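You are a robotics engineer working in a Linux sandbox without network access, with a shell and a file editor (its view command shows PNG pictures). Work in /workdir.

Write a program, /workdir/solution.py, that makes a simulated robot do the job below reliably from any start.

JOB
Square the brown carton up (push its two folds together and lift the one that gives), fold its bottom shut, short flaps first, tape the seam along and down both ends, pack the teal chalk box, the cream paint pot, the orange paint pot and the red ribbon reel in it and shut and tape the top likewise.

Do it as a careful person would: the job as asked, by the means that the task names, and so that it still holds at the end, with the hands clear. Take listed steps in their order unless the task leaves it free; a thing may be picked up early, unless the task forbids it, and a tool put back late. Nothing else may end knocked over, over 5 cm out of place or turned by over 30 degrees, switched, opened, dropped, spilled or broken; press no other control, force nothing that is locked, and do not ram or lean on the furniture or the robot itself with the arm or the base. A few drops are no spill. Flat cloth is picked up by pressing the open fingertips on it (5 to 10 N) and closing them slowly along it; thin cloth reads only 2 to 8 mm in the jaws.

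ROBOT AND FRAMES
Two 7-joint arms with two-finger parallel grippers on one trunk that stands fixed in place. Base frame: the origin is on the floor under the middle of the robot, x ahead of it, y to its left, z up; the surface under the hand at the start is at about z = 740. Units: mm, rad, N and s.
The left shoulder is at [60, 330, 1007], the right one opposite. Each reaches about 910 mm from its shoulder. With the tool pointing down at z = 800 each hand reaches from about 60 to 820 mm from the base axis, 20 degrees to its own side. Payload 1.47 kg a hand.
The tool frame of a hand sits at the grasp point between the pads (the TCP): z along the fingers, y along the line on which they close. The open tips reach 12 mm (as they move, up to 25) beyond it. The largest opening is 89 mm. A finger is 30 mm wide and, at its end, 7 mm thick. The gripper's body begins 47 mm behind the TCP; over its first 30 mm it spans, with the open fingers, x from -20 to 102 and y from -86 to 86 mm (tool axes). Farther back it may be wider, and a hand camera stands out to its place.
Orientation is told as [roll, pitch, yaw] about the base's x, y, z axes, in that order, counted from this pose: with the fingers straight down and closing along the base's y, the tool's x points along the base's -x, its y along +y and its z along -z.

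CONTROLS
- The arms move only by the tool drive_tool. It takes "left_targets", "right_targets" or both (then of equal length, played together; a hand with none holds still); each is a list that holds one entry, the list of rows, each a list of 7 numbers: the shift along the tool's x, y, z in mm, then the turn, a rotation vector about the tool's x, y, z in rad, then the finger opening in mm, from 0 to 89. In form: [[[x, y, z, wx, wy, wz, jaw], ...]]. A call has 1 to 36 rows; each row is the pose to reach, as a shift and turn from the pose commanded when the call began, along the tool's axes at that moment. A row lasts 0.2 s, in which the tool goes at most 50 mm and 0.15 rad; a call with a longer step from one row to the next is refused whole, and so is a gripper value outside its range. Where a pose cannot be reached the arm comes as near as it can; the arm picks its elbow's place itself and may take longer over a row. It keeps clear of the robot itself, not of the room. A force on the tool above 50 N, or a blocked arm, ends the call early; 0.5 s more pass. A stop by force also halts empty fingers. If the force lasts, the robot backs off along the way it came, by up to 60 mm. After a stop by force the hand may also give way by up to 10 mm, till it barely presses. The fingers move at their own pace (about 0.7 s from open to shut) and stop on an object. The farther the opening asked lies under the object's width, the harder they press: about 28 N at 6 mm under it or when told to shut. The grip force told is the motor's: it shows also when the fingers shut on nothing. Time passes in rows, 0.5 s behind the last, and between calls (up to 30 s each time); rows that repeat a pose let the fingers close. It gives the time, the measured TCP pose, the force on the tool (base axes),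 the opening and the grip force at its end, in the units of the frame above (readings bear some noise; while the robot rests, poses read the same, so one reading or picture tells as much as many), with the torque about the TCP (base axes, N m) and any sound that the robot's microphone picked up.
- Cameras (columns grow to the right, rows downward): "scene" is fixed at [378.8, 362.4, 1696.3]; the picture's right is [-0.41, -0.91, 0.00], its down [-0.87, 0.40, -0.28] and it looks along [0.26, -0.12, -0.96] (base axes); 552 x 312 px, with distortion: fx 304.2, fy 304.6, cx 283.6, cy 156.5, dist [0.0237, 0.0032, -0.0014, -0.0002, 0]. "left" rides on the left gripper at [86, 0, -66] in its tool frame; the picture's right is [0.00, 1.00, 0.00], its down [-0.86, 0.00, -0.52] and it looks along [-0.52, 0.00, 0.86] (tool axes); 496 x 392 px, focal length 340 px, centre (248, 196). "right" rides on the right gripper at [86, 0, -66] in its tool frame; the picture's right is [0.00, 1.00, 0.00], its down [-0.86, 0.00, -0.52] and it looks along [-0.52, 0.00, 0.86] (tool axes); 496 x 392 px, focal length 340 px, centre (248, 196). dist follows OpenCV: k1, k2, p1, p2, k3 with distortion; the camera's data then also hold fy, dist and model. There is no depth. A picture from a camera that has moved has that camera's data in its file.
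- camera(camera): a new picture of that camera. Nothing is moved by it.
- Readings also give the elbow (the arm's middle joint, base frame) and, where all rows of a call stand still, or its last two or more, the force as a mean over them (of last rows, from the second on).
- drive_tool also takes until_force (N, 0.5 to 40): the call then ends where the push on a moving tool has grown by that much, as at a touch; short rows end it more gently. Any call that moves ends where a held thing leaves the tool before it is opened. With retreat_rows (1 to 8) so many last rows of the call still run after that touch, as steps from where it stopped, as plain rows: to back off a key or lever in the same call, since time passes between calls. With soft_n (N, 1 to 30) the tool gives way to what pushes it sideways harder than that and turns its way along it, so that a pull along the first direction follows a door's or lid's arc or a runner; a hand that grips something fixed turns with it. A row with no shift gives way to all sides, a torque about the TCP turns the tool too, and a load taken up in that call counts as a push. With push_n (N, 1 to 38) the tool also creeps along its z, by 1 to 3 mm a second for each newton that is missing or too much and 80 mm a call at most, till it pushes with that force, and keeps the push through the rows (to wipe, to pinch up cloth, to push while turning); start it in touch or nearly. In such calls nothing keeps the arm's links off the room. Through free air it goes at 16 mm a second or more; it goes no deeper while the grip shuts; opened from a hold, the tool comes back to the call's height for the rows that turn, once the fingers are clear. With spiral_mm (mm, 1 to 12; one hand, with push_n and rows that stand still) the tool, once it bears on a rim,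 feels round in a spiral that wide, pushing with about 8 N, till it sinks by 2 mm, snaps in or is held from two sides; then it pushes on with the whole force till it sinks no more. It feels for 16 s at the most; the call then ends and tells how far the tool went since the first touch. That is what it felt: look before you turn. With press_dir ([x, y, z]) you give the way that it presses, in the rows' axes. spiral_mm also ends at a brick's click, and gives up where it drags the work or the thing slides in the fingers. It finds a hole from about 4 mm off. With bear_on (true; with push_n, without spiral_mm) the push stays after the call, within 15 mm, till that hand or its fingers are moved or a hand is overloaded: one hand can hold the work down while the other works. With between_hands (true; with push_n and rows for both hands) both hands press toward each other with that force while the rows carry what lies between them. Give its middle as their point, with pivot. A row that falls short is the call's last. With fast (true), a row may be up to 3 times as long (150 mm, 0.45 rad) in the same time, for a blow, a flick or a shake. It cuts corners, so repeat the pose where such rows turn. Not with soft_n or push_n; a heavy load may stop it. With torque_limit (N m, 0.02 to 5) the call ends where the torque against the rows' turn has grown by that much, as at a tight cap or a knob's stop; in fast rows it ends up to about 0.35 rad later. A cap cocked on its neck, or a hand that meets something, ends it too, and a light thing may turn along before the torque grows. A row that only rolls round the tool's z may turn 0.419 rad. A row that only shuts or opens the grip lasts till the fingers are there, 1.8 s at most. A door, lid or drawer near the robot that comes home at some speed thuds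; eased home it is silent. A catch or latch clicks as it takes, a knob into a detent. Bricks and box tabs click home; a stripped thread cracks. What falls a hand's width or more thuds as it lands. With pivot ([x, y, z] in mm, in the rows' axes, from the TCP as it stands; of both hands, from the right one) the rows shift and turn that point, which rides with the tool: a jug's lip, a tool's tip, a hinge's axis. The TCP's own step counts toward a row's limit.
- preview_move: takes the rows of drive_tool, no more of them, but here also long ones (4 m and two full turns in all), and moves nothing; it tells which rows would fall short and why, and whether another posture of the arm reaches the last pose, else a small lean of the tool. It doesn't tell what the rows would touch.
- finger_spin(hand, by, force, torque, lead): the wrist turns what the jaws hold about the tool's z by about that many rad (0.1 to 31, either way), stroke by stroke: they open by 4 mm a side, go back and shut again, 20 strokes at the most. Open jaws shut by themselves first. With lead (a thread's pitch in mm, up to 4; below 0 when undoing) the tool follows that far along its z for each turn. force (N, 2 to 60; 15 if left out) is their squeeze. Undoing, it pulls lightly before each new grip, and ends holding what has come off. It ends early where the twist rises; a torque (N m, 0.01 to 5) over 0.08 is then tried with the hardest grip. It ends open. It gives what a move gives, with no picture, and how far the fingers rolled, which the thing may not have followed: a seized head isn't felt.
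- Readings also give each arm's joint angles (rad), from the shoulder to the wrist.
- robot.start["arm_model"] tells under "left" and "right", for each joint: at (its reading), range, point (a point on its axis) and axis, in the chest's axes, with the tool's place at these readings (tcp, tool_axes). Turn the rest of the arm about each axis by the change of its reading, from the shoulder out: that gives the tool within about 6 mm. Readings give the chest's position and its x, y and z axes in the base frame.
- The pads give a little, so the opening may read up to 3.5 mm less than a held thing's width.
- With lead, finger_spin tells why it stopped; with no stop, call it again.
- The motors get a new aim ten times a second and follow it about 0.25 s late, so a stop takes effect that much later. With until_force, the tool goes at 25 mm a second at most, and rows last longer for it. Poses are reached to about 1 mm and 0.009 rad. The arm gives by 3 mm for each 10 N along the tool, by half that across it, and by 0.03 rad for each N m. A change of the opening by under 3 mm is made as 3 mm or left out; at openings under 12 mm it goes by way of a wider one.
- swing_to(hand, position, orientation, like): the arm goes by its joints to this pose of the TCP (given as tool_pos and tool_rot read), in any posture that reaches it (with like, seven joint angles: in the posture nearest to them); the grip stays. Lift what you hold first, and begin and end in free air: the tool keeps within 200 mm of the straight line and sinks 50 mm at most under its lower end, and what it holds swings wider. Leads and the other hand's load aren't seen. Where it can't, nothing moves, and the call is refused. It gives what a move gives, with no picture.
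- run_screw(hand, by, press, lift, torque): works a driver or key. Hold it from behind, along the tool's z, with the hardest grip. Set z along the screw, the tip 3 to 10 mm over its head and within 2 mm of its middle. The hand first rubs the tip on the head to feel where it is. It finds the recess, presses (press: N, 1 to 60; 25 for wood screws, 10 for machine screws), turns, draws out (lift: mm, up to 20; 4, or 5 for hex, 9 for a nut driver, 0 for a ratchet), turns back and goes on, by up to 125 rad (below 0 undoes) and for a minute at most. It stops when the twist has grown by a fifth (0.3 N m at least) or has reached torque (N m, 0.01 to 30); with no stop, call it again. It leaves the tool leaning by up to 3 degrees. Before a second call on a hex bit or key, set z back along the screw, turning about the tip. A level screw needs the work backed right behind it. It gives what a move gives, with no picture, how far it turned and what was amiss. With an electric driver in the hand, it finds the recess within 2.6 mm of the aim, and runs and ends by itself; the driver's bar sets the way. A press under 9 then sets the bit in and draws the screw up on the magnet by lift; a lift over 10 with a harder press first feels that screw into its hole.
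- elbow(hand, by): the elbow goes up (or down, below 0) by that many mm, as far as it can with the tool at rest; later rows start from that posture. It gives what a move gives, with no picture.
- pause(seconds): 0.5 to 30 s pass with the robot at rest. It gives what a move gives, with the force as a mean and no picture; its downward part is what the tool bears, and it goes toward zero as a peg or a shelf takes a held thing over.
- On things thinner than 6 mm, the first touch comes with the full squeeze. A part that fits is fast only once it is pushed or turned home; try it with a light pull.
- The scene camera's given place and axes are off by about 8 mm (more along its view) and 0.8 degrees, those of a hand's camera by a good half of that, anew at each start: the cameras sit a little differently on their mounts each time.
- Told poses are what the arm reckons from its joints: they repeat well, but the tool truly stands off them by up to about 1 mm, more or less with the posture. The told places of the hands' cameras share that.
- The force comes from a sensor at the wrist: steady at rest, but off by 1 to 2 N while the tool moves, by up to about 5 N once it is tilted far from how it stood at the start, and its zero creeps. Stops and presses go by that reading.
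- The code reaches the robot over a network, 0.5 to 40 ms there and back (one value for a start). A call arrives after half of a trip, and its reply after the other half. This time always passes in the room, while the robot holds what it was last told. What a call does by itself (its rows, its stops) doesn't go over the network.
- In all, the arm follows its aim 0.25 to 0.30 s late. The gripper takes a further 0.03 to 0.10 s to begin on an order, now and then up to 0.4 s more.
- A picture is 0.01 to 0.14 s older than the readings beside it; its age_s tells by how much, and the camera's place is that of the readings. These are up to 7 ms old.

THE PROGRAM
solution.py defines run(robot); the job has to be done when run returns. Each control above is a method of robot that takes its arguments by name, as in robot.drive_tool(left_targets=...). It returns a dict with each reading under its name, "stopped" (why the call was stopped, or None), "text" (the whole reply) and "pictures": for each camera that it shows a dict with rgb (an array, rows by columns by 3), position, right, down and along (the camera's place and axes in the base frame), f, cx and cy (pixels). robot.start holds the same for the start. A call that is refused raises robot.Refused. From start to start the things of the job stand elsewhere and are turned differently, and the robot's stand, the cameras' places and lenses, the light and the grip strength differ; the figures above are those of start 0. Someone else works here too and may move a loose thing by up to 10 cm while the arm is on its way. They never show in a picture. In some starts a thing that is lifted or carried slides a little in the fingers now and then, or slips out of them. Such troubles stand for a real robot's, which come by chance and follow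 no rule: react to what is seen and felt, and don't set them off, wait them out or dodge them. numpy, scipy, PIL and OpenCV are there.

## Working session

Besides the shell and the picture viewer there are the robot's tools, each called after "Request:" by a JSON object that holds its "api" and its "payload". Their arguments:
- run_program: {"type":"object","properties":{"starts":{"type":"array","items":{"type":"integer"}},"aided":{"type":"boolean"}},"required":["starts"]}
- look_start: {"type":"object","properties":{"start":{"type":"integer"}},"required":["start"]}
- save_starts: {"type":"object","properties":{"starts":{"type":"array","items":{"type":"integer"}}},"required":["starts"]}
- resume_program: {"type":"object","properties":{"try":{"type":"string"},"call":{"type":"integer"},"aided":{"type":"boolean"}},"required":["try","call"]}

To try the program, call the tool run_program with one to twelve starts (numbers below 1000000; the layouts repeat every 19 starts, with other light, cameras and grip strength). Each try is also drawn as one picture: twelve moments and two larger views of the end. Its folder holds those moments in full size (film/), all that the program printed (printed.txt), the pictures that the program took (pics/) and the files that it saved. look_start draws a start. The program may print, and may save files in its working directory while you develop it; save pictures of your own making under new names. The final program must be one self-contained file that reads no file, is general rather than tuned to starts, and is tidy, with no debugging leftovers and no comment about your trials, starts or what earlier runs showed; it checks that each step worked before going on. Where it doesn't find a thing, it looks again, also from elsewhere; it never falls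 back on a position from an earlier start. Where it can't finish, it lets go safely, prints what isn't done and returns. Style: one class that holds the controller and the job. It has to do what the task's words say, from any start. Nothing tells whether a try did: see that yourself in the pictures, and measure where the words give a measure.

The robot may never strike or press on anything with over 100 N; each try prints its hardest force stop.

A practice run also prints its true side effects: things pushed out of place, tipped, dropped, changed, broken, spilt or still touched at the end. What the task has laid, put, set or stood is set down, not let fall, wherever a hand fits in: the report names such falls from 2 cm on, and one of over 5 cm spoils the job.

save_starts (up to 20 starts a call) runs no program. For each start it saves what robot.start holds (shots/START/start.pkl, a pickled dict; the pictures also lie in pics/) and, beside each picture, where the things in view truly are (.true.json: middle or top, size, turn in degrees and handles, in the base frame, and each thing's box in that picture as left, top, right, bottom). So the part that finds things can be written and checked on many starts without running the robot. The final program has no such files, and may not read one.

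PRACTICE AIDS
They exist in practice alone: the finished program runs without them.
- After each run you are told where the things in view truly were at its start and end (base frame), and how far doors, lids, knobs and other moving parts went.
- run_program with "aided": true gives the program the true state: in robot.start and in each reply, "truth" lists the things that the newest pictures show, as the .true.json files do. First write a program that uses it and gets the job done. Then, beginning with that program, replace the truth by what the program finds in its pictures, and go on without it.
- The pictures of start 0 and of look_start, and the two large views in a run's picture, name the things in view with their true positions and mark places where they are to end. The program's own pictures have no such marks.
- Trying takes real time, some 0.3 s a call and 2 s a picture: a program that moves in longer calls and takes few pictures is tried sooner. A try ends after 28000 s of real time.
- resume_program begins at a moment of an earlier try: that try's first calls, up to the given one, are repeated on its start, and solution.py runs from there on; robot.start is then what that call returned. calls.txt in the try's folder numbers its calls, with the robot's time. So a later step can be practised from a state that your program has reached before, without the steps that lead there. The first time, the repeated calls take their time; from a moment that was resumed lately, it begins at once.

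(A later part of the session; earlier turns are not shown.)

```bash
cd /workdir && cat src/g_tape.py
```

```text
    # Taping

    def gun_ways(self, slid=0.0):
        """The hand on the lying gun's handle, with the handle lifted, and on the way to standing the gun on its nose.

        slid is how far the gun has slid out of the fingers.
        """
        place = self.places['tape gun']
        middle, u, v = axes(place, GUN_HEIGHT)
        grip, nose = (middle + turn(Z, place[2]) @ point for point in (GUN_GRIP - X * slid, NOSE))
        arms = [turn(v, 27 + more) @ (grip - nose) for more in range(0, 36, 5)]
        lifted = vec(*grip[:2], nose[2] + arms[0][2])
        drawn = u * np.clip(np.linalg.norm((grip - self.chain['right']['point'][0])[:2]) - 500, 0, 100)
        tipping = [(lifted + arm - arms[0] - drawn * k / 7, tool(place[2], 20 - 5 * k), 0) for k, arm in enumerate(arms)]
        return (grip, tool(place[2], 20), 20), (lifted, tool(place[2], 20), 20), tipping[1:]

    def measure_seat(self):
        """Notes how the gun sits in the fingers, where it may have slid, by where the hub of its roll shows."""
        position, rotation = self.pose('right')

        def hub(values):
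            basis = rotation @ tool(0, values[3]).T
            return placed(GUN[1:2], position - basis @ values[:3], basis)

        views = [{**self.view('right'), 'darkest': -9}]
        for back, lean in itertools.product((0, 12, -10, 24, 36), (45, 35, 55)):
            values, share = self.fit(hub, (*(GUN_SEAT[0] - X * back), lean), (10, 3, 4, 4), views, (40, 20, 10, 4))
            if share > 0.7:
                self.seat = (vec(values[0], GUN_SEAT[0][1], values[2]), tool(0, values[3]))
                return
        raise Unfinished("the tape gun doesn't sit in the hand as it should")

    def take_gun(self):
        for _ in range(5):
            grip, lifted, tipping = self.gun_ways()
            views = self.look(1060, right=(grip[0] + Z * 130, grip[1], 89))
            place = self.spot_gun(views)
            if place is None or np.linalg.norm(place - self.places['tape gun']) > 15:
                self.find('tape gun')
                continue
            self.places['tape gun'] = place
            grip, lifted, tipping = self.gun_ways()
            self.move('right', (grip[0] + Z * 50, grip[1], 46), step=20)
            if self.move('right', grip[:2], step=4, until_force=6):
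                self.grip('right', 20)
                if 17 < self.width('right') < 26:
                    self.move('right', lifted, step=6)
                    self.grip('right', 0)
                    if self.width('right') > 15:
                        self.held['right'], self.seat, self.gun_home = ('tape gun', self.width('right')), GUN_SEAT, place
                        self.move('right', *tipping, step=10, spin=0.05)
                        self.fly(pace=0.5, right=self.within_reach('right', raised(self.aim['right'], 60)))
                        return
            self.grip('right', 46)
            self.shift('right', Z * 80, step=15)
            self.find('tape gun')
        raise Unfinished("the tape gun couldn't be picked up")

    def put_gun_back(self):
        grip, lifted, tipping = self.gun_ways(GUN_SEAT[0][0] - self.seat[0][0])
        self.fly(990, 0.6, right=raised(tipping[-1], 25))
        self.move('right', *tipping[::-1], (lifted[0] - Z * 8, lifted[1]), step=6, spin=0.05)
        del self.held['right']
        self.grip('right', 20)
        self.move('right', grip, step=6)
        self.grip('right', 46)
        self.shift('right', Z * 100, step=20)
        self.gun_home = None

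    def lay_gun_home(self, side):
        """Lifts the gun, held by its handle's end, until it hangs, and lays it on its plate where it belongs.

        If it stands on edge, its plate is on the hand's left (side 1) or right (-1).
        """
        middle, u, v = axes(self.gun_home)
        end, on_edge = middle + turn(Z, self.gun_home[2]) @ HANDLE_END, self.width('right') > 26
        rotation = tool(self.gun_home[2], 25)
        self.held['right'] = ('tape gun', self.width('right'))
        self.fly(TABLE + 310, 0.4, right=(end + u * 80 + Z * 310, tool(self.gun_home[2], -20), 0))
        self.move('right', (end + u * 200 + Z * 305, rotation), step=10, spin=0.05)
        self.touch('right', -Z * 50, 2)
        length = self.aim['right'][0][2] - TABLE
        arc = [(end + u * (200 - length * sin(a)) + Z * (length * cos(a) + a / 8),) for a in (10, 20, 30, 40)]
        self.move('right', *arc, (end + Z * 90,), (end + Z * (55 if on_edge else 31),), step=10)
        if on_edge:
            self.move('right', (end - v * side * 20 + Z * 50, turn(u, -50 * side) @ rotation), spin=0.06)
        self.places['tape gun'] = self.gun_home

    def fetch_gun(self):
        """Brings the gun back to its place after a fall."""
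        for _ in range(7):
            self.find('tape gun')
            place, rest = self.find('tape gun'), self.gun_rest
            away = self.gun_home - place
            if not rest and np.linalg.norm(away[:2]) < 35 and abs(wrap(away[2])) < 18:
                return
            end = axes(place, 31)[0] + turn(Z, place[2]) @ turn(X, rest) @ HANDLE_END * (1, 1, 0)
            options = []
            for yaw, askew, lean in itertools.product({0, 180} if rest % 180 else {rest}, (0, -9, 9), range(-48, 49, 12)):
                way = (end, tool(place[2] + yaw + askew, lean), 50)
                options.append(((way, sin(rest - yaw)), abs(lean) / 10 + abs(askew) / 3, [], {'right': [way, raised(way, 60)]}))
            hub = axes(place)[0] + along(place[2]) * GUN_HUB[0]
            roll = (*hub[:2], 0, 0, 0, 60, TABLE + (112 if rest % 180 else 60))
            (way, side), room = self.choose(options, self.around('tape gun') + [roll])
            if room < 0:
                top = axes(place, 2 * GUN_RESTS[rest][1])[0] + along(place[2]) * 30
                self.slide('right', 'tape gun', top, unit((self.gun_home - end) * (1, 1, 0)) * 100)
                continue
            self.fly(1000, right=raised(way, 60))
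            try:
                if self.move('right', way, step=4, until_force=6):
                    self.grip('right', 0)
                    if 17 < self.width('right') < 38:
                        self.lay_gun_home(side)
            finally:
                self.held.pop('right', None)
                self.grip('right', 56)
                self.shift('right', self.aim['right'][1][:, 2] * -50 + Z * 30, step=10)
        raise Unfinished("the tape gun couldn't be brought back")

    def roller_way(self, s, h, slope, aside=0.0):
        """The hand with the roller at s along the seam, h over the carton's top and aside to the seam's left."""
        top, u, v = axes(self.carton, WAIST[self.shape] + HEIGHT / 2 + CARD)
        return gun_pose(self.seat, top + u * s + v * aside + Z * h, u, slope)

    def lay_tape(self):
        """Rolls tape up the far wall, along the seam and down the near wall, and cuts it there."""
        top, u, v = axes(self.carton, WAIST[self.shape] + HEIGHT / 2 + CARD)

        def roll(*stages, step=8, spin=0.08, **options):
            ways = [self.roller_way(*stage) for stage in stages]
            self.ensure(self.move('right', *ways, step=step, spin=spin, rest=3, **options), "the tape gun didn't get along")
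            return self.force('right') - zero

        def wall_press(side, h, slope, s, give):
            for _ in range(5):
                missing = 5.2 - side * roll((side * s, h, slope), step=4) @ u
                if abs(missing) < 0.3:
                    break
                s -= np.clip(missing * give, -7, 7)
            self.ensure(missing < 1.2, "the tape gun didn't meet the carton's wall")
            return s

        zero = self.force('right')
        roll((140, -49, 88), until_force=6)
        zero = self.force('right')
        s = wall_press(1, -49, 88, 118, 2.3)
        roll((s, -8, 88))
        roll(*((s + ds, h, 88) for ds, h in ((0.5, 0.6), (1.5, 4), (2.2, 7), (1.3, 9), (-1.4, 10.5), (-5.5, 11))), step=4)
        level = 14.5
        for s, slope in ((103, 88), (103, 88), (80, 86), (55, 84), (20, 70), (-30, 60), (-70, 55), (-108, 50)):
            give = 0.45 + 2.1 * cos(slope + 9) ** 2
            level += (roll((s, level - 7.5 * give, slope))[2] - 7.5) * give
            if s == 55:
                start = self.aim['left'][0]
                self.move('left', (start + Z * 30, None, 44), (start + Z * 60 + v * 170,), step=25)
        rotation = frame(-Z * cos(20) - v * sin(20), u)
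        corner = (top + v * 45 + u * 30 - rotation @ vec(0, -9, tip_reach(0)), rotation, 0)
        self.move('left', raised(corner, 60), raised(corner, 6), step=20, rest=3)
        self.press('left', -Z, 15, 0.4, self.force('left'), 6)
        roll((-112, 24, 50), (-132, 14, 36), (-134, -12, 34), step=6, spin=0.05)
        zero = self.force('right')
        s = wall_press(-1, -12, 34, 121.5, 1.4)
        for h in (-26, -42):
            s -= (5.2 + roll((-s, h, 34)) @ u) * 1.4
        self.heard = []
        for slope in range(38, 63, 4):
            if np.linalg.norm(roll((-s, -42, slope))) > 9 or any('snap' in sound for sound in self.heard):
                break

    def withdraw_gun(self):
        """Takes the gun off the carton, lets go of the carton and brings the gun to its right side."""
        top, u, v = axes(self.carton, WAIST[self.shape] + HEIGHT / 2 + CARD)
        basis = self.aim['right'][1] @ self.seat[1].T
        s, aside, h = (self.aim['right'][0] + basis @ (ROLLER - self.seat[0]) - top) @ np.column_stack([u, v, Z])
        slope = math.degrees(math.acos(basis[:, 0] @ u))
        if h < 0:
            s, h = np.sign(s) * 152, h + 10
        self.move('right', self.roller_way(s, h, slope, aside), self.roller_way(s, 45, slope, aside), step=15)
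        self.shift('left', Z * 60, step=20)
        self.park('left')
        self.move('right', self.roller_way(max(s, 40), 50, 80, -170), step=20, spin=0.06)

    def is_taped(self):
        """Whether the pictures show tape along the seam and down both ends."""
        views = self.find_carton(self.shape, *((*self.carton[:3], *form) for form in (TAPED, FOLDED)),
                                 spread=(15, 15, 6, 2, 1, 2))
        top, u, v = axes(self.carton, WAIST[self.shape] + HEIGHT / 2 + CARD)

        walls = [[top + u * side * (LENGTH / 2 + CARD) - Z * h for h in range(12, 45, 4)] for side in (-1, 1)]
        aslant = frame(v * sin(50) - Z * cos(50), u)
        ends = self.look(1100, left=viewpoint(walls[0][0], self.carton[2] + 132, 45, 300), right=self.within_reach(
            'right', (walls[1][0] + aslant @ (vec(155, 0, -225) - CAMERA_PLACE), aslant, 89)))
        self.shown = [max(self.covered(view, 'orange', top + np.outer(range(-100, 101, 10), u)) for view in views + ends)]
        self.shown += [self.covered(view, 'orange', wall) for view, wall in zip(ends, walls)]
        return min(self.shown) > 0.75

    def tape(self):
        if self.gun_home is not None:
            self.park('left')
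            self.fetch_gun()
            self.gun_home = None
            self.find_carton_afresh()
        self.shut()
        if self.carton[5] > 70 and self.is_taped():
            return
        self.park('left')
        self.take_gun()
        self.hold_flaps()
        self.ensure(self.fly(1000, 0.6, right=self.roller_way(145, -45, 88, -130)), "the tape gun can't be brought to the carton")
        self.measure_seat()
        self.ensure(self.seat[0][0] > GUN_SEAT[0][0] - 18, "the tape gun has slid too far")
        try:
            self.lay_tape()
        finally:
            self.withdraw_gun()
        self.measure_seat()
        self.put_gun_back()
        self.ensure(self.is_taped(), "the tape doesn't run along the seam and down both ends")
```

```bash
cd /workdir && cat src/c_eyes.py src/c_room.py src/d_find.py
```

```text
    # Seeing

    def view(self, hand):
        """A new picture of a hand's camera, as warmth, greenness and lightness against the table's grey."""
        picture = self.robot.camera(camera=hand)['pictures'][hand]
        return self.develop(hand, picture)

    def develop(self, hand, picture):
        red, green, blue = np.log(cv2.GaussianBlur(picture['rgb'].astype(np.float32), (0, 0), 0.8) + 6).transpose(2, 0, 1)
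        tint = np.dstack([red - blue, green - (red + blue) / 2, (red + green + blue) / 3])
        if hand not in self.grey:
            plain = (np.abs(tint[..., 0]) < 0.22) & (np.abs(tint[..., 1]) < 0.1)
            plain &= tint[..., 2] > np.percentile(tint[..., 2], 60) - 0.4
            self.grey[hand] = np.median(tint[plain], axis=0)
        tint -= self.grey[hand]
        bare = ((np.abs(tint[..., :2]) < (0.1, 0.06)).all(axis=2) & (tint[..., 2] > -0.6)).astype(np.float32)
        for channel in (0, 1):
            tint[..., channel] -= cv2.blur(tint[..., channel] * bare, (121, 121)) / (cv2.blur(bare, (121, 121)) + 0.1)
        rows, columns = np.indices(tint.shape[:2])
        fingers = (tint[..., 2] < -0.45) & (np.abs(tint[..., :2]).max(axis=2) < 0.25) & (rows > picture['cy'] + 35)
        if self.width(hand) > 80:
            fingers &= np.abs(columns - picture['cx']) > 90
        tint[cv2.dilate(fingers.astype(np.uint8), np.ones((7, 7))) > 0] = np.nan
        basis = np.column_stack([picture[name] for name in ('right', 'down', 'along')])
        return dict(hand=hand, tint=tint, position=vec(*picture['position']), basis=basis,
                    darkest=-1.0, f=picture['f'], centre=vec(picture['cx'], picture['cy']) - 0.5)

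    def project(self, view, points):
        """Pixels (column, row) of points, with the camera's mount as it has been measured."""
        mount = self.mount[view['hand']]
        local = (points - view['position']) @ view['basis'] - mount[:3]
        local = local + np.cross(local, np.radians(mount[3:]))
        return local[..., :2] / np.maximum(local[..., 2:], 5) * view['f'] + view['centre']

    @staticmethod
    def likeness(view, colour):
        """How much each pixel has of a colour, from 0 to 1."""
        if colour not in view:
            hue = vec(*COLOURS[colour])
            strength = np.linalg.norm(hue)
            share = view['tint'][..., :2] @ hue / strength ** 2
            astray = np.abs(view['tint'][..., :2] @ vec(-hue[1], hue[0])) / strength
            like = np.minimum(share, 2.2 - astray / (0.03 + 0.1 * strength * np.maximum(share, 1)))
            if colour in ('card', 'cream'):
                like = np.minimum(like, (1.9 - share) * 3 if colour == 'card' else 3 - share)
            view[colour] = np.nan_to_num(np.clip(like * (view['tint'][..., 2] > -1.7), 0, 1), nan=0.5).astype(np.float32)
        return view[colour]

    @staticmethod
    def sample(image, pixels, outside=np.nan):
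        flat = np.clip(pixels, -9, 9999).reshape(-1, 2).astype(np.float32)
        flat = np.resize(flat, (len(flat) // 1000 + 1, 1000, 2))
        values = cv2.remap(image, flat, None, cv2.INTER_LINEAR, borderValue=float(outside))
        return values.ravel()[:pixels.size // 2].reshape(pixels.shape[:-1])

    def covered(self, view, colour, points):
        """The share of the points at which a picture has a colour."""
        return np.mean(self.sample(self.likeness(view, colour), self.project(view, np.array(points)), 0) > 0.6)

    def outline(self, view, bodies):
        """Points on a shape's outline in a picture: (two corners, the part between them, the normal, colour)."""
        marks, first = [], 0
        cover = {colour: np.zeros(view['tint'].shape[:2], np.float32) for _, colour in bodies}
        for points, colour in bodies:
            pixels = np.clip(self.project(view, points), -3000, 3000)
            hull = cv2.convexHull(pixels.astype(np.float32), returnPoints=False)[:, 0]
            cv2.fillConvexPoly(cover[colour], np.round(pixels[hull] * 16).astype(np.int32), 1, shift=4)
            for a, b in zip(hull, np.roll(hull, -1)):
                side = pixels[b] - pixels[a]
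                count = round(np.linalg.norm(side) / 5)
                normal = vec(side[1], -side[0]) / (np.linalg.norm(side) + 1e-9)
                for part in (np.arange(count) + 0.5) / max(count, 1):
                    marks.append((first + a, first + b, part, *normal, *(pixels[a] + side * part),
                                  list(cover).index(colour)))
            first += len(points)
        marks = np.array(marks).reshape(-1, 8)
        for index, colour in enumerate(cover):
            mine = marks[marks[:, 7] == index]
            inner, outer, beyond = (self.sample(cover[colour], mine[:, 5:7] + mine[:, 3:5] * out) for out in (-3, 2, 5))
            yield colour, mine[(inner > 0.9) & (outer < 0.1) & (beyond < 0.1)]

    def edges(self, view, bodies, reach):
        """Where the picture has each colour's edge near the outline, and how many points could be tried."""
        steps = np.arange(-reach - 3, reach + 3.1, 0.5)
        found, tried = [], 0
        for colour, marks in self.outline(view, bodies):
            pixels = marks[:, None, 5:7] + marks[:, None, 3:5] * steps[:, None]
            like = np.nan_to_num(self.sample(self.likeness(view, colour), pixels), nan=0.5)
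            total = np.cumsum(like, axis=1) - like / 2
            drop = (2 * total[:, 6:-6] - total[:, :-12] - total[:, 12:]) / 6
            best = np.argmax(drop - 0.15 * np.abs(steps[6:-6]) / reach, axis=1)
            rows = np.arange(len(marks))
            inner, outer = like[rows, best], like[rows, best + 12]
            middle = ((total[rows, best + 12] - total[rows, best]) / 12 - outer) / np.maximum(inner - outer, 0.1)
            offset = steps[best] + 6 * np.clip(middle, 0.2, 0.8)
            light = self.sample(view['tint'][..., 2].copy(), marks[:, 5:7] + marks[:, 3:5] * (offset[:, None] + 4))
            clear = light > view['darkest']
            marks[:, 5:7] += marks[:, 3:5] * offset[:, None]
            found.append(marks[clear & (drop[rows, best] > 0.4)])
            tried += clear.sum()
        return np.vstack(found), tried

    def fit(self, shape, guess, spread, views, reaches=(12, 6, 3, 3), calibrate=False):
        """The shape's values that lay its outline on the pictures' edges, and the share of it that matches."""
        count = len(guess)
        guess, spread = vec(*guess), vec(*spread)
        if calibrate:
            guess, spread = np.r_[guess, np.zeros(12)], np.r_[spread, np.tile([5, 5, 5, 0.4, 0.4, 0.4], 2)]

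        def misfit(values):
            if calibrate:
                self.mount = dict(zip(HANDS, values[count:].reshape(2, 6)))
            corners = np.vstack([points for points, _ in shape(values[:count])])
            errors = []
            for view, (marks, _) in zip(views, seen):
                a, b = corners[marks[:, 0].astype(int)], corners[marks[:, 1].astype(int)]
                pixels = self.project(view, a + (b - a) * marks[:, 2:3])
                errors.append(((pixels - marks[:, 5:7]) * marks[:, 3:5]).sum(axis=1))
            return np.concatenate(errors)

        def robust(values):
            errors = misfit(values) / (reach / 4)
            return np.r_[errors / (1 + errors ** 2) ** 0.4, (values - guess) / spread]

        values = np.r_[guess[:count], *self.mount.values()][:len(guess)]
        for reach in reaches:
            seen = [self.edges(view, shape(values[:count]), reach) for view in views]
            values = least_squares(robust, values, x_scale=spread, max_nfev=12, ftol=1e-4).x
        matching = (np.abs(misfit(values)) < 1.5).sum()
        return values[:count], matching / max(20, sum(tried for _, tried in seen))

    def belied(self, bodies, views):
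        """The share of the carton's outline with card just outside it or with none just inside."""
        middle, wrong = np.vstack([points for points, _ in bodies]).mean(axis=0), []
        for view in views:
            card = self.likeness(view, 'card')
            steps = np.arange(6, 13, 1.5)[:, None] * view['f'] / np.linalg.norm(middle - view['position'])
            for _, marks in self.outline(view, bodies):
                outer, inner = (marks[:, None, 5:7] + marks[:, None, 3:5] * steps * side for side in (1, -1))
                beyond, light = self.sample(card, outer), self.sample(view['tint'][..., 2].copy(), inner)
                within = self.sample(np.maximum(card, self.likeness(view, 'orange')), inner)
                bad = (beyond > 0.7).all(axis=1) | ((within < 0.35) & (light > -1)).all(axis=1)
                wrong += bad[~np.isnan(beyond + light).any(axis=1)].tolist()
        return sum(wrong) / (len(wrong) + 20)

    def search(self, shape, guess, views, span, turns, step=10):
        """The place within a span and these turns where the shape best covers its colours."""
        origin = vec(guess[0], guess[1], 0)
        grid = np.arange(-span, span + 1, step)
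        shifts = np.array([(x, y, 0) for x in grid for y in grid])
        best = (-1, None)
        for angle in turns:
            scores = []
            for colour in {colour for _, colour in shape(guess)}:
                points = np.vstack([(body + (body.mean(axis=0) - body) * 0.12)[::max(1, len(body) // 16 * 2 - 1)]
                                    for body, own in shape((*guess[:2], guess[2] + angle, *guess[3:])) if own == colour])
                for view in views:
                    if 'soft ' + colour not in view:
                        like = np.where(view['tint'][..., 2] < -1.0, np.maximum(0.5, self.likeness(view, colour)),
                                        self.likeness(view, colour))
                        view['soft ' + colour] = cv2.GaussianBlur(like, (0, 0), 2.5)
                    pixels = self.project(view, shifts[:, None] + points)
                    scores.append(self.sample(view['soft ' + colour], pixels, 0.5).mean(axis=1))
            score = np.mean(scores, axis=0)
            if score.max() > best[0]:
                best = (score.max(), (*(origin + shifts[score.argmax()])[:2], guess[2] + angle, *guess[3:]))
        return vec(*best[1])


    def steps_across(self, views, middles, runs, normal):
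        """Steps in lightness across lines on the table, and where they lead from bare table to something grey."""
        points = middles[:, None] + runs
        sides = [np.concatenate([np.dstack([
            self.sample(view['tint'][..., i].copy(), self.project(view, points + normal * side)) for i in range(3)])
            for view in views], axis=1) for side in (-18, -5, 5, 18)]
        usable = np.all([np.abs(side[..., 0]) < 0.15 for side in sides], axis=0)
        usable &= (sides[1][..., 2] > -0.8) & (np.abs(sides[0][..., 2] - sides[1][..., 2]) < 0.1)
        return np.nan_to_num(sides[2][..., 2] - sides[1][..., 2]), usable

    def table_front(self, views, inside):
        """The x of the table's front edge, looked for from a point on the table."""
        xs = np.arange(inside, 100, -2)
        step, usable = self.steps_across(views, np.outer(xs, X) + Z * TABLE, np.outer(range(-300, 420, 8), Y), -X)
        scores = (usable & (np.abs(step) > 0.08)).sum(axis=1) / (usable.sum(axis=1) + 40)
        first = np.argmax(scores > 0.6 * scores.max())
        return float(xs[first + 2]) if scores.max() > 0.25 and first < len(xs) - 2 else None

    def table_side(self, views, front):
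        """The y of the dark gap between the table and the wall."""
        ys = np.arange(340, 760, 2)
        step, usable = self.steps_across(views, np.outer(ys, Y) + Z * TABLE,
                                         np.outer(front + np.arange(20, 480, 5), X), Y)
        scores = (np.clip(-step, -0.15, 0.15) * usable).sum(axis=1) / (usable.sum(axis=1) + 20)
        return float(ys[scores.argmax()]) if scores.max() > 0.02 else None

    def leaflet_foot(self, views, front, y):
        """The middle and the yaw of the leaflet's lower edge, looked for about this y."""
        xs, best = front + np.arange(330, 600, 3), (0.2, None)
        for yaw, aside in itertools.product(range(-18, 19, 2), range(-90, 91, 30)):
            step, usable = self.steps_across(views, np.outer(xs, X) + vec(0, y + aside, TABLE),
                                             np.outer(range(-204, 205, 12), along(yaw + 90)), along(yaw))
            marked = usable & (step > 0.15)
            scores = (marked.sum(axis=1) - (usable & ~marked).sum(axis=1) / 2) / 50
            if scores.max() > best[0]:
                best = (scores.max(), (float(xs[scores.argmax()]), y + aside, yaw))
        return best[1]

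    # Finding things

    def look(self, height=1080.0, **ways):
        """Flies the hands to their viewpoints and returns what they see."""
        self.fly(height, **ways)
        return [self.view(hand) for hand in ways]

    def overhead(self, hand, x, y, distance=420.0):
        """A view straight down on a point of the table, or from as near to it as the arm gets."""
        way = viewpoint(vec(min(x, 820), min(y, (self.side or 475) - 170), TABLE), distance=distance)
        return self.look(**{hand: self.within_reach(hand, way)})

    def park(self, *hands):
        for hand in hands:
            self.fly(1080, **{hand: (vec(330, 250 if hand == 'left' else -270, 1100), tool(0), 89)})

    def locate(self, shape, guesses, spread, views):
        """The values of a shape at one of the guesses or round about; None if the pictures don't show it."""
        best = (0.36, None)
        for wide, guess in itertools.product((False, True), guesses):
            if best[0] < (0.7 if wide else 0.85):
                start = self.search(shape, guess, views, 130, range(-36, 37, 6)) if wide else guess
                values, share = self.fit(shape, start, spread, views)
                best = max(best, (share - self.belied(shape(values), views), values), key=lambda option: option[0])
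        return best[1]

    def slot_is_left(self, place, views):
        """Whether the dark slots between the blank's upper flaps lie on the side against its yaw."""
        middle, u, v = axes(place, 11)
        darkness = []
        for side in (-1, 1):
            points = middle + np.array([[u * (side * 35 + a) + v * b for a in range(-8, 9)]
                                        for b in (-110, -90, -70, 70, 90, 110)])
            light = np.vstack([self.sample(view['tint'][..., 2].copy(), self.project(view, points)) for view in views])
            darkness.append(np.nan_to_num(np.ptp(light, axis=1)).sum())
        return darkness[0] > darkness[1]

    def survey(self):
        """Finds the blank, measures the cameras' mounts on it, and maps the table and the things on it."""
        for x in (500, 620, 400):
            views = self.look(right=(vec(x, -120, 1090), tool(-90), 89)) + self.look(left=(vec(x, 220, 1090), tool(90), 89))
            self.mount = {hand: np.zeros(6) for hand in HANDS}
            guesses = [self.search(flat_blank, (x, 50, yaw), views, 240, range(0, 45, 5), 15) for yaw in range(-180, 0, 45)]
            blank = min((self.fit(flat_blank, guess, (50, 50, 20), views, (20, 12))[0] for guess in guesses),
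                        key=lambda place: self.belied(flat_blank(place), views))
            blank, share = self.fit(flat_blank, blank, (50, 50, 20), views, (12, 6, 5), calibrate=True)
            if share > 0.6:
                break
        else:
            raise Unfinished("the flat carton wasn't found")
        x, y = np.clip(blank[0], 420, 600), np.clip(blank[1], -40, 140)
        self.park('right')
        views += self.look(left=(vec(x, y + 10, 1080), tool(-90), 89))
        views += self.look(0, left=(vec(x - 40, y + 120, 900), tool(0, 10), 89))
        left = self.overhead('left', x - 60, 300) + self.overhead('left', x + 130, 300)
        views += self.look(right=(vec(x, y - 80, 1080), tool(90), 89))
        views += self.look(0, right=(vec(x - 40, y - 110, 920), tool(0, 10), 89))
        right = self.overhead('right', x + 130, y - 60) + self.overhead('right', x + 20, y - 310)
        views += left + right
        blank, _ = self.fit(flat_blank, blank, (50, 50, 20), views, (8, 5, 3, 3), calibrate=True)
        blank[2] = wrap(blank[2] + (90 if self.slot_is_left(blank, views[:2]) else 270)) - 90
        self.carton, self.shape = vec(*blank, FLAT), lying_tube
        self.front = self.table_front(views, round(blank[0]) - 60) or blank[0] - 130
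        self.side = self.table_side(left, self.front) or 450.0
        self.leaflet = self.leaflet_foot(views, self.front, self.side - 480) or (self.front + 375, self.side - 480, 0)
        for name in GOODS:
            self.places[name] = self.spot(name, left)
        self.places['tape gun'] = self.spot_gun(right[1:])
        for name in [name for name, place in self.places.items() if place is None]:
            self.find(name)

    def patches(self, view, colour):
        """Where a picture clearly has a colour; cream is pale, so it must also be lighter than what is round it."""
        mask = self.likeness(view, colour) > 0.6
        if colour == 'cream':
            light = np.nan_to_num(view['tint'][..., 2], nan=-0.5)
            mask &= light > cv2.blur(light, (101, 101)) + 0.16
        return cv2.morphologyEx(mask.astype(np.uint8), cv2.MORPH_OPEN, np.ones((4, 4)))

    def blobs(self, view, colour, height):
        """Points at a height under the middles of a picture's patches of a colour."""
        _, _, stats, middles = cv2.connectedComponentsWithStats(cv2.dilate(self.patches(view, colour), np.ones((7, 7))))
        for area, middle in zip(stats[1:, 4], middles[1:]):
            ray = view['basis'] @ vec(*((middle - view['centre']) / view['f']), 1)
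            depth = (TABLE + height - view['position'][2]) / ray[2]
            if depth > 0 and 900 < area * (depth / view['f']) ** 2 < 14000:
                yield view['position'] + ray * depth

    def spot(self, name, views):
        """Where one of the goods stands or lies on the table, or None."""
        best = (0.48, None, self.sizes[name])
        for tipped in (False, True):
            shape, size = good(name, tipped)
            for point in [point for view in views for point in self.blobs(view, GOODS[name][0], size[2] * 0.7)]:
                free = self.gap(np.array([(*point, 0)]), self.obstacles(*self.places)) > 0
                if free and point[0] > self.front - 10 and point[1] > self.side - 640:
                    turns = range(0, 180, 10) if size[0] > size[1] else [0]
                    guess = self.search(shape, (*point[:2], 0), views, 16, turns, 4)
                    place, share = self.fit(shape, guess, (20, 20, 20), views, (8, 5, 3))
                    best = max(best, (share - 0.1 * tipped, place, size), key=lambda option: option[0])
        self.sizes[name] = best[2]
        return best[1]

    def spot_gun(self, views):
        """Where the tape gun lies, or None: its red handle leads away from the red hub of its roll."""
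        view, = views
        red = cv2.GaussianBlur(self.likeness(view, 'red'), (0, 0), 4)

        def bearings(point, line):
            lines = np.array([point + line @ turn(Z, yaw).T for yaw in range(360)])
            redness = self.sample(red, self.project(view, lines), 0).mean(axis=1)
            return [wrap(redness.argmax())] if redness.max() > 0.45 else []

        guesses = [(hub - turn(Z, yaw) @ GUN_HUB, yaw, 0) for hub in self.blobs(view, 'red', 54)
                   for yaw in bearings(hub, np.array([(x, -17, -12) for x in range(-130, -30, 10)]) - GUN_HUB)]
        if self.gun_home is not None:
            guesses += [(handle - lying_gun((0, 0, yaw + back), rest)[-1][0].mean(axis=0), yaw + back, rest)
                        for handle in self.blobs(view, 'red', 30)
                        for yaw in bearings(handle, np.outer(range(-55, 56, 10), X))
                        for back in (0, 180) for rest in GUN_RESTS if rest]
        best = (0.7, None, 0)
        for point, yaw, rest in guesses:
            shape, place = functools.partial(lying_gun, rest=rest), (*point[:2], yaw)
            if rest:
                place = self.search(shape, place, views, 30, range(-9, 10, 3), 5)
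            place, share = self.fit(shape, place, (20, 20, 20), views)
            if rest:
                share += 0.4 * min(self.covered(view, colour, body * 0.7 + body.mean(axis=0) * 0.3)
                                   for body, colour in shape(place)) - 0.1 * (rest == 90)
            best = max(best, (share, place, rest), key=lambda option: option[0])
        self.gun_rest = best[2]
        return best[1]

    def find(self, name):
        """Looks for the gun or one of the goods, first where it last was."""
        hand, ys = ('right', (780, 630, 480)) if name == 'tape gun' else ('left', (170, 320, 470))
        last = [self.places[name][:2]] if self.places.get(name) is not None else []
        for x, y in last + [(self.front + depth, self.side - y) for y in ys for depth in (300, 140, 430)]:
            views = self.overhead(hand, x, y, 400)
            place = self.spot_gun(views) if name == 'tape gun' else self.spot(name, views)
            if place is not None:
                self.places[name] = place
                return place
        raise Unfinished(f"the {name} wasn't found")

    def find_carton(self, shape, *guesses, spread=(15, 15, 6, 4, 10, 5)):
        """Looks at the carton from both sides and notes how it stands; returns the views."""
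        spread = spread[:len(guesses[0])]
        target = np.mean([points.mean(axis=0) for points, _ in shape(guesses[0])], axis=0)
        for yaws, tilt, distance in (((100, -80), 33, 430), ((125, -110), 30, 460), ((70, -130), 25, 400)):
            views = self.look(**{hand: self.within_reach(hand, viewpoint(target, yaw, tilt, distance))
                                 for hand, yaw in zip(HANDS, yaws)})
            values = self.locate(shape, guesses, spread, views)
            if values is not None:
                self.carton, self.shape = values, shape
                return views
        raise Unfinished("the carton isn't as it should be")

    def find_carton_afresh(self):
        """Looks for the carton however its walls and flaps stand, as it is thought to lie or else as it lay before."""
        for shape, values in filter(None, ((self.shape, self.carton), self.earlier)):
            try:
                return self.find_carton(shape, values, *((*values[:3], *form) for form in FORMS[shape]))
            except Unfinished:
                continue
        raise Unfinished("the carton wasn't found again")

    def check_carton(self, *hands):
        """Makes sure that nobody has moved the carton; a doubt that a closer look has cleared isn't raised again."""
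        if self.belied(self.shape(self.carton), [self.view(hand) for hand in hands]) > 0.12:
            cleared = self.doubted is not None and np.linalg.norm(self.doubted - self.carton[:3]) < 6
            self.doubted = None if cleared else self.carton[:3].copy()
            self.ensure(cleared, "the carton has been moved")

    def approach(self, height, **ways):
        """Flies the hands to where they begin their work on the carton."""
        self.ensure(self.fly(height, **ways), "the carton can't be reached")
        self.check_carton(*ways)

    def feel_down(self, *pairs):
        """Lowers both hands gently through room that should be free."""
        self.ensure(self.move_both(*pairs, step=5, until_force=7), "the hands didn't get to the carton")

    def obstacles(self, *without):
        """Blocks for the wall, the leaflet, what stands behind and on the far right, and the loose things."""
        foot, forth, _ = axes(self.leaflet)
        blocks = [(500, self.side + 510, 0, 2000, 500, 0, 3000), (500, self.side - 1245, 0, 2000, 300, 0, 835),
                  (self.front + 720, self.side - 130, 0, 200, 130, 0, 835)]
        blocks += [(*(foot + forth * (back + 100))[:2], self.leaflet[2], 100, 235, 0, top)
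                   for back, top in ((-5, 790), (12, 845), (32, 900), (52, 955), (72, 1010))]
        for name, place in self.places.items():
            if name in without or place is None:
                continue
            if name == 'tape gun':
                middle, u, v = axes(place)
                blocks += [(*(middle + u * a + v * b)[:2], place[2], *size) for a, b, *size in (
                    (36, 10, 0, 0, 54, 798), (-88, -17, 65, 11, 0, 783), (55, -25, 100, 25, 13, 798))]
            else:
                length, width, height = self.sizes[name]
                size = (length / 2, width / 2, 0) if length > width else (0, 0, width / 2)
                blocks.append((*place[:3], *size, TABLE + height))
        return blocks

    @staticmethod
    def rim_balls(place, length, width):
        """Small balls round a footprint on the table."""
        middle, u, v = axes(place, 10)
        rim = [(a, b) for a in np.linspace(-1, 1, 15) for b in (-1, 1)]
        rim += [(a, b) for a in (-1, 1) for b in np.linspace(-0.8, 0.8, 9)]
        return np.array([(*(middle + u * a * length / 2 + v * b * width / 2), 1) for a, b in rim])

    def arm_room(self, hand, way, blocks):
        """The gap that elbow and forearm keep at a way point; far below zero if it is out of reach."""
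        q = self.inverse(hand, *way[:2])
        if q is None:
            return -100.0
        other = self.chain[HANDS[hand == 'left']]['point'][0]
        return self.gap(self.arm_balls(hand, q), blocks + [(*other[:2], 0, 0, 0, 90, 1400)])

    def choose(self, options, blocks, enough=18.0):
        """The value of the option (value, cost, balls, {hand: way points}) with most room for its cost, and that room."""
        ranked = []
        for value, cost, balls, ways in options:
            ways = [(hand, way) for hand in ways for way in ways[hand]]
            balls = np.vstack([*balls, *(self.hand_balls(*way) for _, way in ways)])
            ranked.append((min(enough, self.gap(balls, blocks)), cost, value, ways))
        best = (-np.inf, None, None)
        for room, cost, value, ways in sorted(ranked, key=lambda option: option[1] - option[0]):
            for hand, way in ways:
                if room - cost > best[0]:
                    room = min(room, self.arm_room(hand, way, blocks))
            if room - cost > best[0]:
                best = (room - cost, value, room)
        return best[1:]


    def around(self, name):
        return self.obstacles(name) + [(*self.carton[:3], 116, 81, 0, TABLE + 180)]

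    def point_at(self, hand, name, point, by):
        """Brings the shut fingertips over a point from which they can go on by a stretch; returns the way to it."""
        options = []
        for yaw, lean in itertools.product(range(0, 360, 30), (0, -15, 15, -30, 30, -45, 45)):
            rotation = tool(yaw, lean)
            way = (point - rotation @ vec(-FINGER_EDGE * np.sign(lean), 0, tip_reach(0)), rotation, 0)
            options.append((way, abs(lean) / 8 + abs(wrap(yaw)) / 60, [],
                            {hand: [raised(way, 50), (way[0] + by, rotation, 0)]}))
        way, room = self.choose(options, self.around(name), 24)
        self.ensure(room > 0 and self.fly(1000, **{hand: raised(way, 50)}), f"the {name} is out of reach")
        return way

    def slide(self, hand, name, top, by):
        """Slides a thing over the table under the fingertips, which press on a point of its top."""
        way = self.point_at(hand, name, top, by)
        if self.move(hand, raised(way, 10), step=5, rest=2, until_force=5):
            zero = self.force(hand)
            if self.touch(hand, -Z * 20, 2.5):
                self.press(hand, -Z, 9 if name == 'tape gun' else 6, 0.3, zero)
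                self.shift(hand, by, step=8)
                self.places[name] = self.places[name] + by
        self.shift(hand, Z * 50, step=15)
```

```bash
cd /workdir && cat src/f_flaps.py src/h_pack.py; cat dev/mkdev.sh; ls dev; ls runs | tail -20
```

```text
    # Folding the flaps

    def fold_flaps(self):
        """Folds the short flaps and holds them down while the long ones are folded over them."""
        top, u, v = axes(self.carton, WAIST[self.shape] + HEIGHT / 2)
        yaw = self.carton[2]

        def far_short(fold, lever, off=0.0, lift=0.0):
            """The left hand's far finger draws the flap in; its near finger ends on the other short flap."""
            rotation = tool(yaw - 90, 10)
            point = (top + u * LENGTH / 2 + v * 30 + Z * (lift - CARD) + (Z * cos(fold) - u * sin(fold)) * lever
                     + (u * cos(fold) + Z * sin(fold)) * (CARD + off))
            return point - u * 44.5 - rotation @ vec(-15, 0, tip_reach(89)), rotation, 89

        def near_short(fold, lever, off=0.0, lift=0.0):
            hinge = top - u * LENGTH / 2 - v * 15 + Z * (lift - CARD)
            return on_flap(hinge, -u, fold, lever, turn(u, 10) @ palm_frame(-u, 30), 0, off)

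        def right_edge(fold, sunk=0.0):
            """The fingers' ends bear on the flap's edge, which keeps the carton from sliding."""
            edge = (Z * cos(fold) + v * sin(fold)) * (FLAP + 1 - sunk) + (Z * sin(fold) - v * cos(fold)) * CARD
            return top - v * WIDTH / 2 - u * 84 + edge - palm_frame(-v, 30) @ vec(2, 0, tip_reach(0)), palm_frame(-v, 30), 0

        def right_long(fold, lever, off=0.0, lift=0.0):
            return on_flap(top - v * WIDTH / 2 - u * 84 + Z * lift, -v, fold, lever, palm_frame(-v, 30), 0, off)

        def left_long(fold, lever, off=0.0, lift=0.0):
            rotation = frame(-Z * cos(30) - v * sin(30), u)
            return on_flap(top + v * WIDTH / 2 - u * 80 + Z * lift, v, fold, lever, rotation, 0, off)

        self.approach(1060, left=far_short(0, 68, 10, 90), right=near_short(0, 60, 15, 90))
        self.feel_down((far_short(0, 68, 10), near_short(0, 60, 12)))
        stages = ((0, 68, 0, 60), (8, 66, 10, 56), (16, 64, 22, 52), (26, 63, 36, 48), (38, 62, 52, 44),
                  (50, 62, 68, 42), (62, 63, 84, 40), (78, 64, 94, 40), (96, 65, 96, 40))
        self.move_both(*((far_short(*stage[:2]), near_short(*stage[2:])) for stage in stages), step=5)
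        self.move('right', near_short(96, 40, 30), near_short(96, 20, 100), step=25)
        self.fly(right=(right_edge(0)[0] + Z * 60 - v * 120, *right_edge(0)[1:]))
        self.move('right', raised(right_edge(0), 50), raised(right_edge(0), 8), step=25, rest=2)
        zero = self.force('right')
        self.move('right', raised(right_edge(0), 1), step=4)
        self.ensure(self.press('right', -Z, 5, 0.4, zero, 2), "the long flap isn't where it should be")
        sunk = self.aim['right'][0][2] - right_edge(0)[0][2] + 2
        self.move('right', *(raised(right_edge(fold, 3.5), sunk) for fold in range(4, 49, 4)), step=4)
        self.move('left', far_short(96, 65, 0, 40), (far_short(96, 65, 0, 110)[0] + v * 30,), step=20)
        self.move('right', *(right_long(*stage) for stage in ((56, 62), (64, 55), (75, 50), (91, 50))), step=5)
        self.move('left', left_long(0, 68, 25, 60), left_long(0, 68, 12))
        spiral = ((0, 68), (8, 65), (16, 62), (24, 59), (32, 56), (42, 53), (52, 51), (62, 50), (75, 50), (91, 50))
        self.move('left', *(left_long(*stage) for stage in spiral), step=5, rest=2)
        self.move_both(*((left_long(*stage), right_long(*stage))
                         for stage in ((70, 50), (45, 50), (30, 50, 10), (30, 50, 30, 60))), step=10)

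    def shut(self):
        self.bring_to_station()
        if self.carton[5] < 28:
            self.fold_flaps()
            self.find_carton(self.shape, *((*self.carton[:3], *form) for form in (FOLDED, SHORT_FOLDED)),
                             spread=(15, 15, 6, 2, 5, 10))
            self.ensure(self.carton[5] > 28, "the flaps didn't fold")

    def hold_flaps(self):
        """Closes the left hand's fingers on both long flaps until they lie flat, and presses on them."""
        top, u, _ = axes(self.carton, WAIST[self.shape] + HEIGHT / 2)
        rotation = tool(self.carton[2], 25)

        def closing(fold):
            opening = min(89.0, WIDTH - 2 * (58 * sin(fold) - CARD * cos(fold)))
            point = top - u * 80 + Z * (58 * cos(fold) + CARD * sin(fold))
            return point - rotation @ vec(-15, 0, tip_reach(opening)), rotation, opening

        self.approach(1080, left=(*raised(closing(40), 90)[:2], 89))
        zero = self.force('left')
        self.ensure(self.move('left', (*closing(40)[:2], 89), step=5, until_force=7), "the long flaps stand too high")
        self.move('left', *(closing(fold) for fold in range(42, 91, 4)), step=4)
        self.press('left', -Z, 16, 0.5, zero)

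    # Packing

    def grip_height(self, name):
        length, width, height = self.sizes[name]
        return np.clip(height - 6, 30, 38 if length > width else 48)

    def packing_way(self, name, slot, place, floor=FLOOR):
        """The hand where it lets go of one of the goods in a carton at this place."""
        length, width, _ = self.sizes[name]
        point, u, _ = axes(place, floor + self.grip_height(name))
        lean, yaw = STANCES[slot]
        return point + u * slot * (LENGTH - length - 15) / 2, tool(place[2] + yaw, lean), width + (4 if slot else 6)

    def grasps(self, name, slot, place, step):
        """Options for gripping one of the goods at a place as it is held in the carton."""
        length, width, _ = self.sizes[name]
        for yaw in (place[2], place[2] + 180) if length > width else range(0, 360, step):
            way = (axes(place, self.grip_height(name))[0], tool(yaw, STANCES[slot][0]), width + 18)
            yield way, abs(wrap(yaw)) / 45, [], {'left': [way, raised(way, 110)]}

    def draw_in(self, name, slot):
        """Slides one of the goods to where the hand can take it."""
        length, width, height = self.sizes[name]
        place, options = self.places[name], []
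        for bearing, distance in itertools.product(range(0, 360, 24), (45, 70, 100, 130)):
            by = along(bearing) * distance
            swept = [self.rim_balls(place + by * part, length, width) * (1, 1, 1, -8) for part in (0.4, 0.7, 1)]
            options += [(by, cost + distance / 20, swept, ways) for _, cost, _, ways in
                        self.grasps(name, slot, place + by, 45) if place[0] + by[0] > self.front + 45]
        self.slide('left', name, axes(place, height)[0], self.choose(options, self.around(name), 24)[0])

    def pick(self, name, slot):
        for _ in range(8):
            way, room = self.choose(self.grasps(name, slot, self.places[name], 10), self.around(name))
            if room < 7:
                self.find(name)
                if self.choose(self.grasps(name, slot, self.places[name], 10), self.around(name))[1] < 7:
                    self.draw_in(name, slot)
                continue
            size = tuple(self.sizes[name])
            place = self.spot(name, self.look(1000, left=raised(way, 110)))
            if place is None or np.linalg.norm((place - self.places[name])[:2]) > 12 or size != tuple(self.sizes[name]):
                self.find(name)
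                continue
            self.places[name] = place
            way, _ = self.choose(self.grasps(name, slot, place, 10), self.around(name))
            self.fly(left=raised(way, 50))
            if self.move('left', way, step=5, until_force=5):
                self.grip('left', 0)
                if abs(self.width('left') - size[1]) < 6:
                    self.held['left'], self.taken = (name, self.width('left')), way
                    self.shift('left', Z * 30, step=6, rest=2)
                    return
                self.grip('left', way[2])
            self.shift('left', Z * 80, step=15)
            self.find(name)
        raise Unfinished(f"the {name} couldn't be picked up")

    def set_down(self, way, higher=0.0):
        """Lowers what the left hand holds, which may have slid or may land higher, until it stands, and lets go."""
        self.ensure(self.move('left', (way[0] + Z * (higher + 28),), step=10, until_force=5), "something is in the way")
        self.touch('left', -Z * (higher + 36), 2.5)
        self.release(way[2])

    def release(self, opening):
        del self.held['left']
        self.grip('left', opening)
        self.move('left', (vec(*self.aim['left'][0][:2], 1000),), step=15)

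    def contents(self):
        """Looks into the carton; for each of the goods in it, the points (along, across) of the floor that it hides."""
        middle, u, v = axes(self.carton, 30)
        grid = np.mgrid[-104:105:4, -68:69:4].reshape(2, -1).T
        view, = self.overhead('left', *self.carton[:2], 400)
        pixels = self.project(view, middle + grid @ np.array([u, v]))
        hidden = {name: grid[self.sample(self.patches(view, colour), pixels, 0) > 0] for name, (colour, _, _) in GOODS.items()}
        return {name: points for name, points in hidden.items() if len(points) > 45}

    def put_in(self, name, contents):
        """Sets one of the goods on its place in the carton or, if something has fallen there, on the lowest one."""
        length, _, _ = self.sizes[name]

        def filling(slot):
            middle = (slot * (LENGTH - length - 15) / 2, 0)
            return max([0] + [self.sizes[other][2] for other, points in contents.items()
                              if (np.linalg.norm(points - middle, axis=1) < length / 2).sum() > 8])

        slot = min(STANCES, key=lambda slot: filling(slot) + 10 * (slot != GOODS[name][2]))
        self.pick(name, slot)
        way = self.packing_way(name, slot, self.carton)
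        self.ensure(self.fly(1000, 0.8, left=(vec(*way[0][:2], 1000), way[1], 0)), f"the {name} can't be brought over the carton")
        self.check_carton('right')
        self.set_down(way, filling(slot))

    def pack(self):
        self.bring_to_station()
        self.fly(1080, right=viewpoint(axes(self.carton, 80)[0], -85, 42, 450))
        contents = self.contents()
        for name in GOODS:
            if name not in contents and name in self.places:
                self.put_in(name, contents)
                contents = self.contents()
                self.ensure(name in contents, f"the {name} isn't in the carton")
            self.places.pop(name, None)
        self.find_carton(self.shape, self.carton)

    # The whole job

    def let_go(self):
        """Puts back what the hands hold and takes them clear."""
        self.sync()
        if 'left' in self.held:
            self.fly(1000, 0.8, left=(*raised(self.taken, 100)[:2], 0))
            self.move('left', (self.taken[0] - Z * 5,), step=3, until_force=3)
            self.release(self.taken[2])
        if self.aim['left'][0][2] < 1000:
            self.shift('left', Z * 60, step=15)
        if 'right' in self.held:
            self.put_gun_back()

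    def attempt(self, step):
        """Does a step; after trouble it lets go, looks for the carton afresh and tries again."""
        for left in range(7, -1, -1):
            try:
                if left < 7 and self.shape:
                    self.let_go()
                    self.find_carton_afresh()
                return step()
            except (Unfinished, self.robot.Refused):
                if not left:
                    raise

    def work(self):
        steps = [('finding the things', self.survey), ('squaring the carton up', self.square_up),
                 ('standing it up', self.stand_up),
                 ('shutting the bottom', self.shut), ('taping the bottom', self.tape),
                 ('turning it over', self.turn_over), ('packing', self.pack),
                 ('shutting the top', self.shut), ('taping the top', self.tape)]
        for index, (_, step) in enumerate(steps):
            try:
                self.attempt(step)
            except (Unfinished, self.robot.Refused) as trouble:
                print(f'Stopped: {trouble}. Not done: ' + ', '.join(name for name, _ in steps[index:]) + '.')
                break
        with contextlib.suppress(Unfinished, self.robot.Refused):
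            self.let_go()
            self.park(*HANDS)


def run(robot):
    CartonJob(robot).work()
#!/bin/bash
# mkdev.sh 'python body of run(robot)'
cd /workdir; for f in src/*.py; do cat $f; done > solution.py; cat dev/hook.py >> solution.py
python3 - "$1" <<'P' >> solution.py
import sys
print('def run(robot):'); print('    try:')
for l in sys.argv[1].split('\n'): print('        '+l)
print('    except Exception: log(*[l for l in traceback.format_exc().split(chr(10)) if chr(94) not in l][-5:])')
P
python3 -m py_compile solution.py
an.py
base.py
c1.py
col.py
e1.py
e10.py
e11.py
e12.py
e13.py
e14.py
e15.py
e16.py
e17.py
e18.py
e19.py
e2.py
e20.py
e21.py
e22.py
e23.py
e24.py
e25.py
e26.py
e27.py
e3.py
e4.py
e5.py
e6.py
e7.py
e8.py
e9.py
ed.py
gl.sh
hook.py
lg.sh
lgs.sh
mk.sh
mkdev.sh
mont.py
mv.sh
off.py
pk.py
shut.py
t1.py
t10.py
t11.py
t12.py
t13.py
t14.py
t15.py
t16.py
t17.py
t18.py
t19.py
t2.py
t20.py
t21.py
t22.py
t23.py
t24.py
t25.py
t26.py
t27.py
t28.py
t3.py
t4.py
t5.py
t6.py
t7.py
t8.py
t9.py
vis.py
069_start9
070_start12
070_start14
070_start17
070_start18
070_start8
071_start14
072_start19
072_start20
072_start21
072_start27
072_start31
072_start33
072_start36
072_start37
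073_start20
073_start27
073_start28
073_start33
073_start36
```

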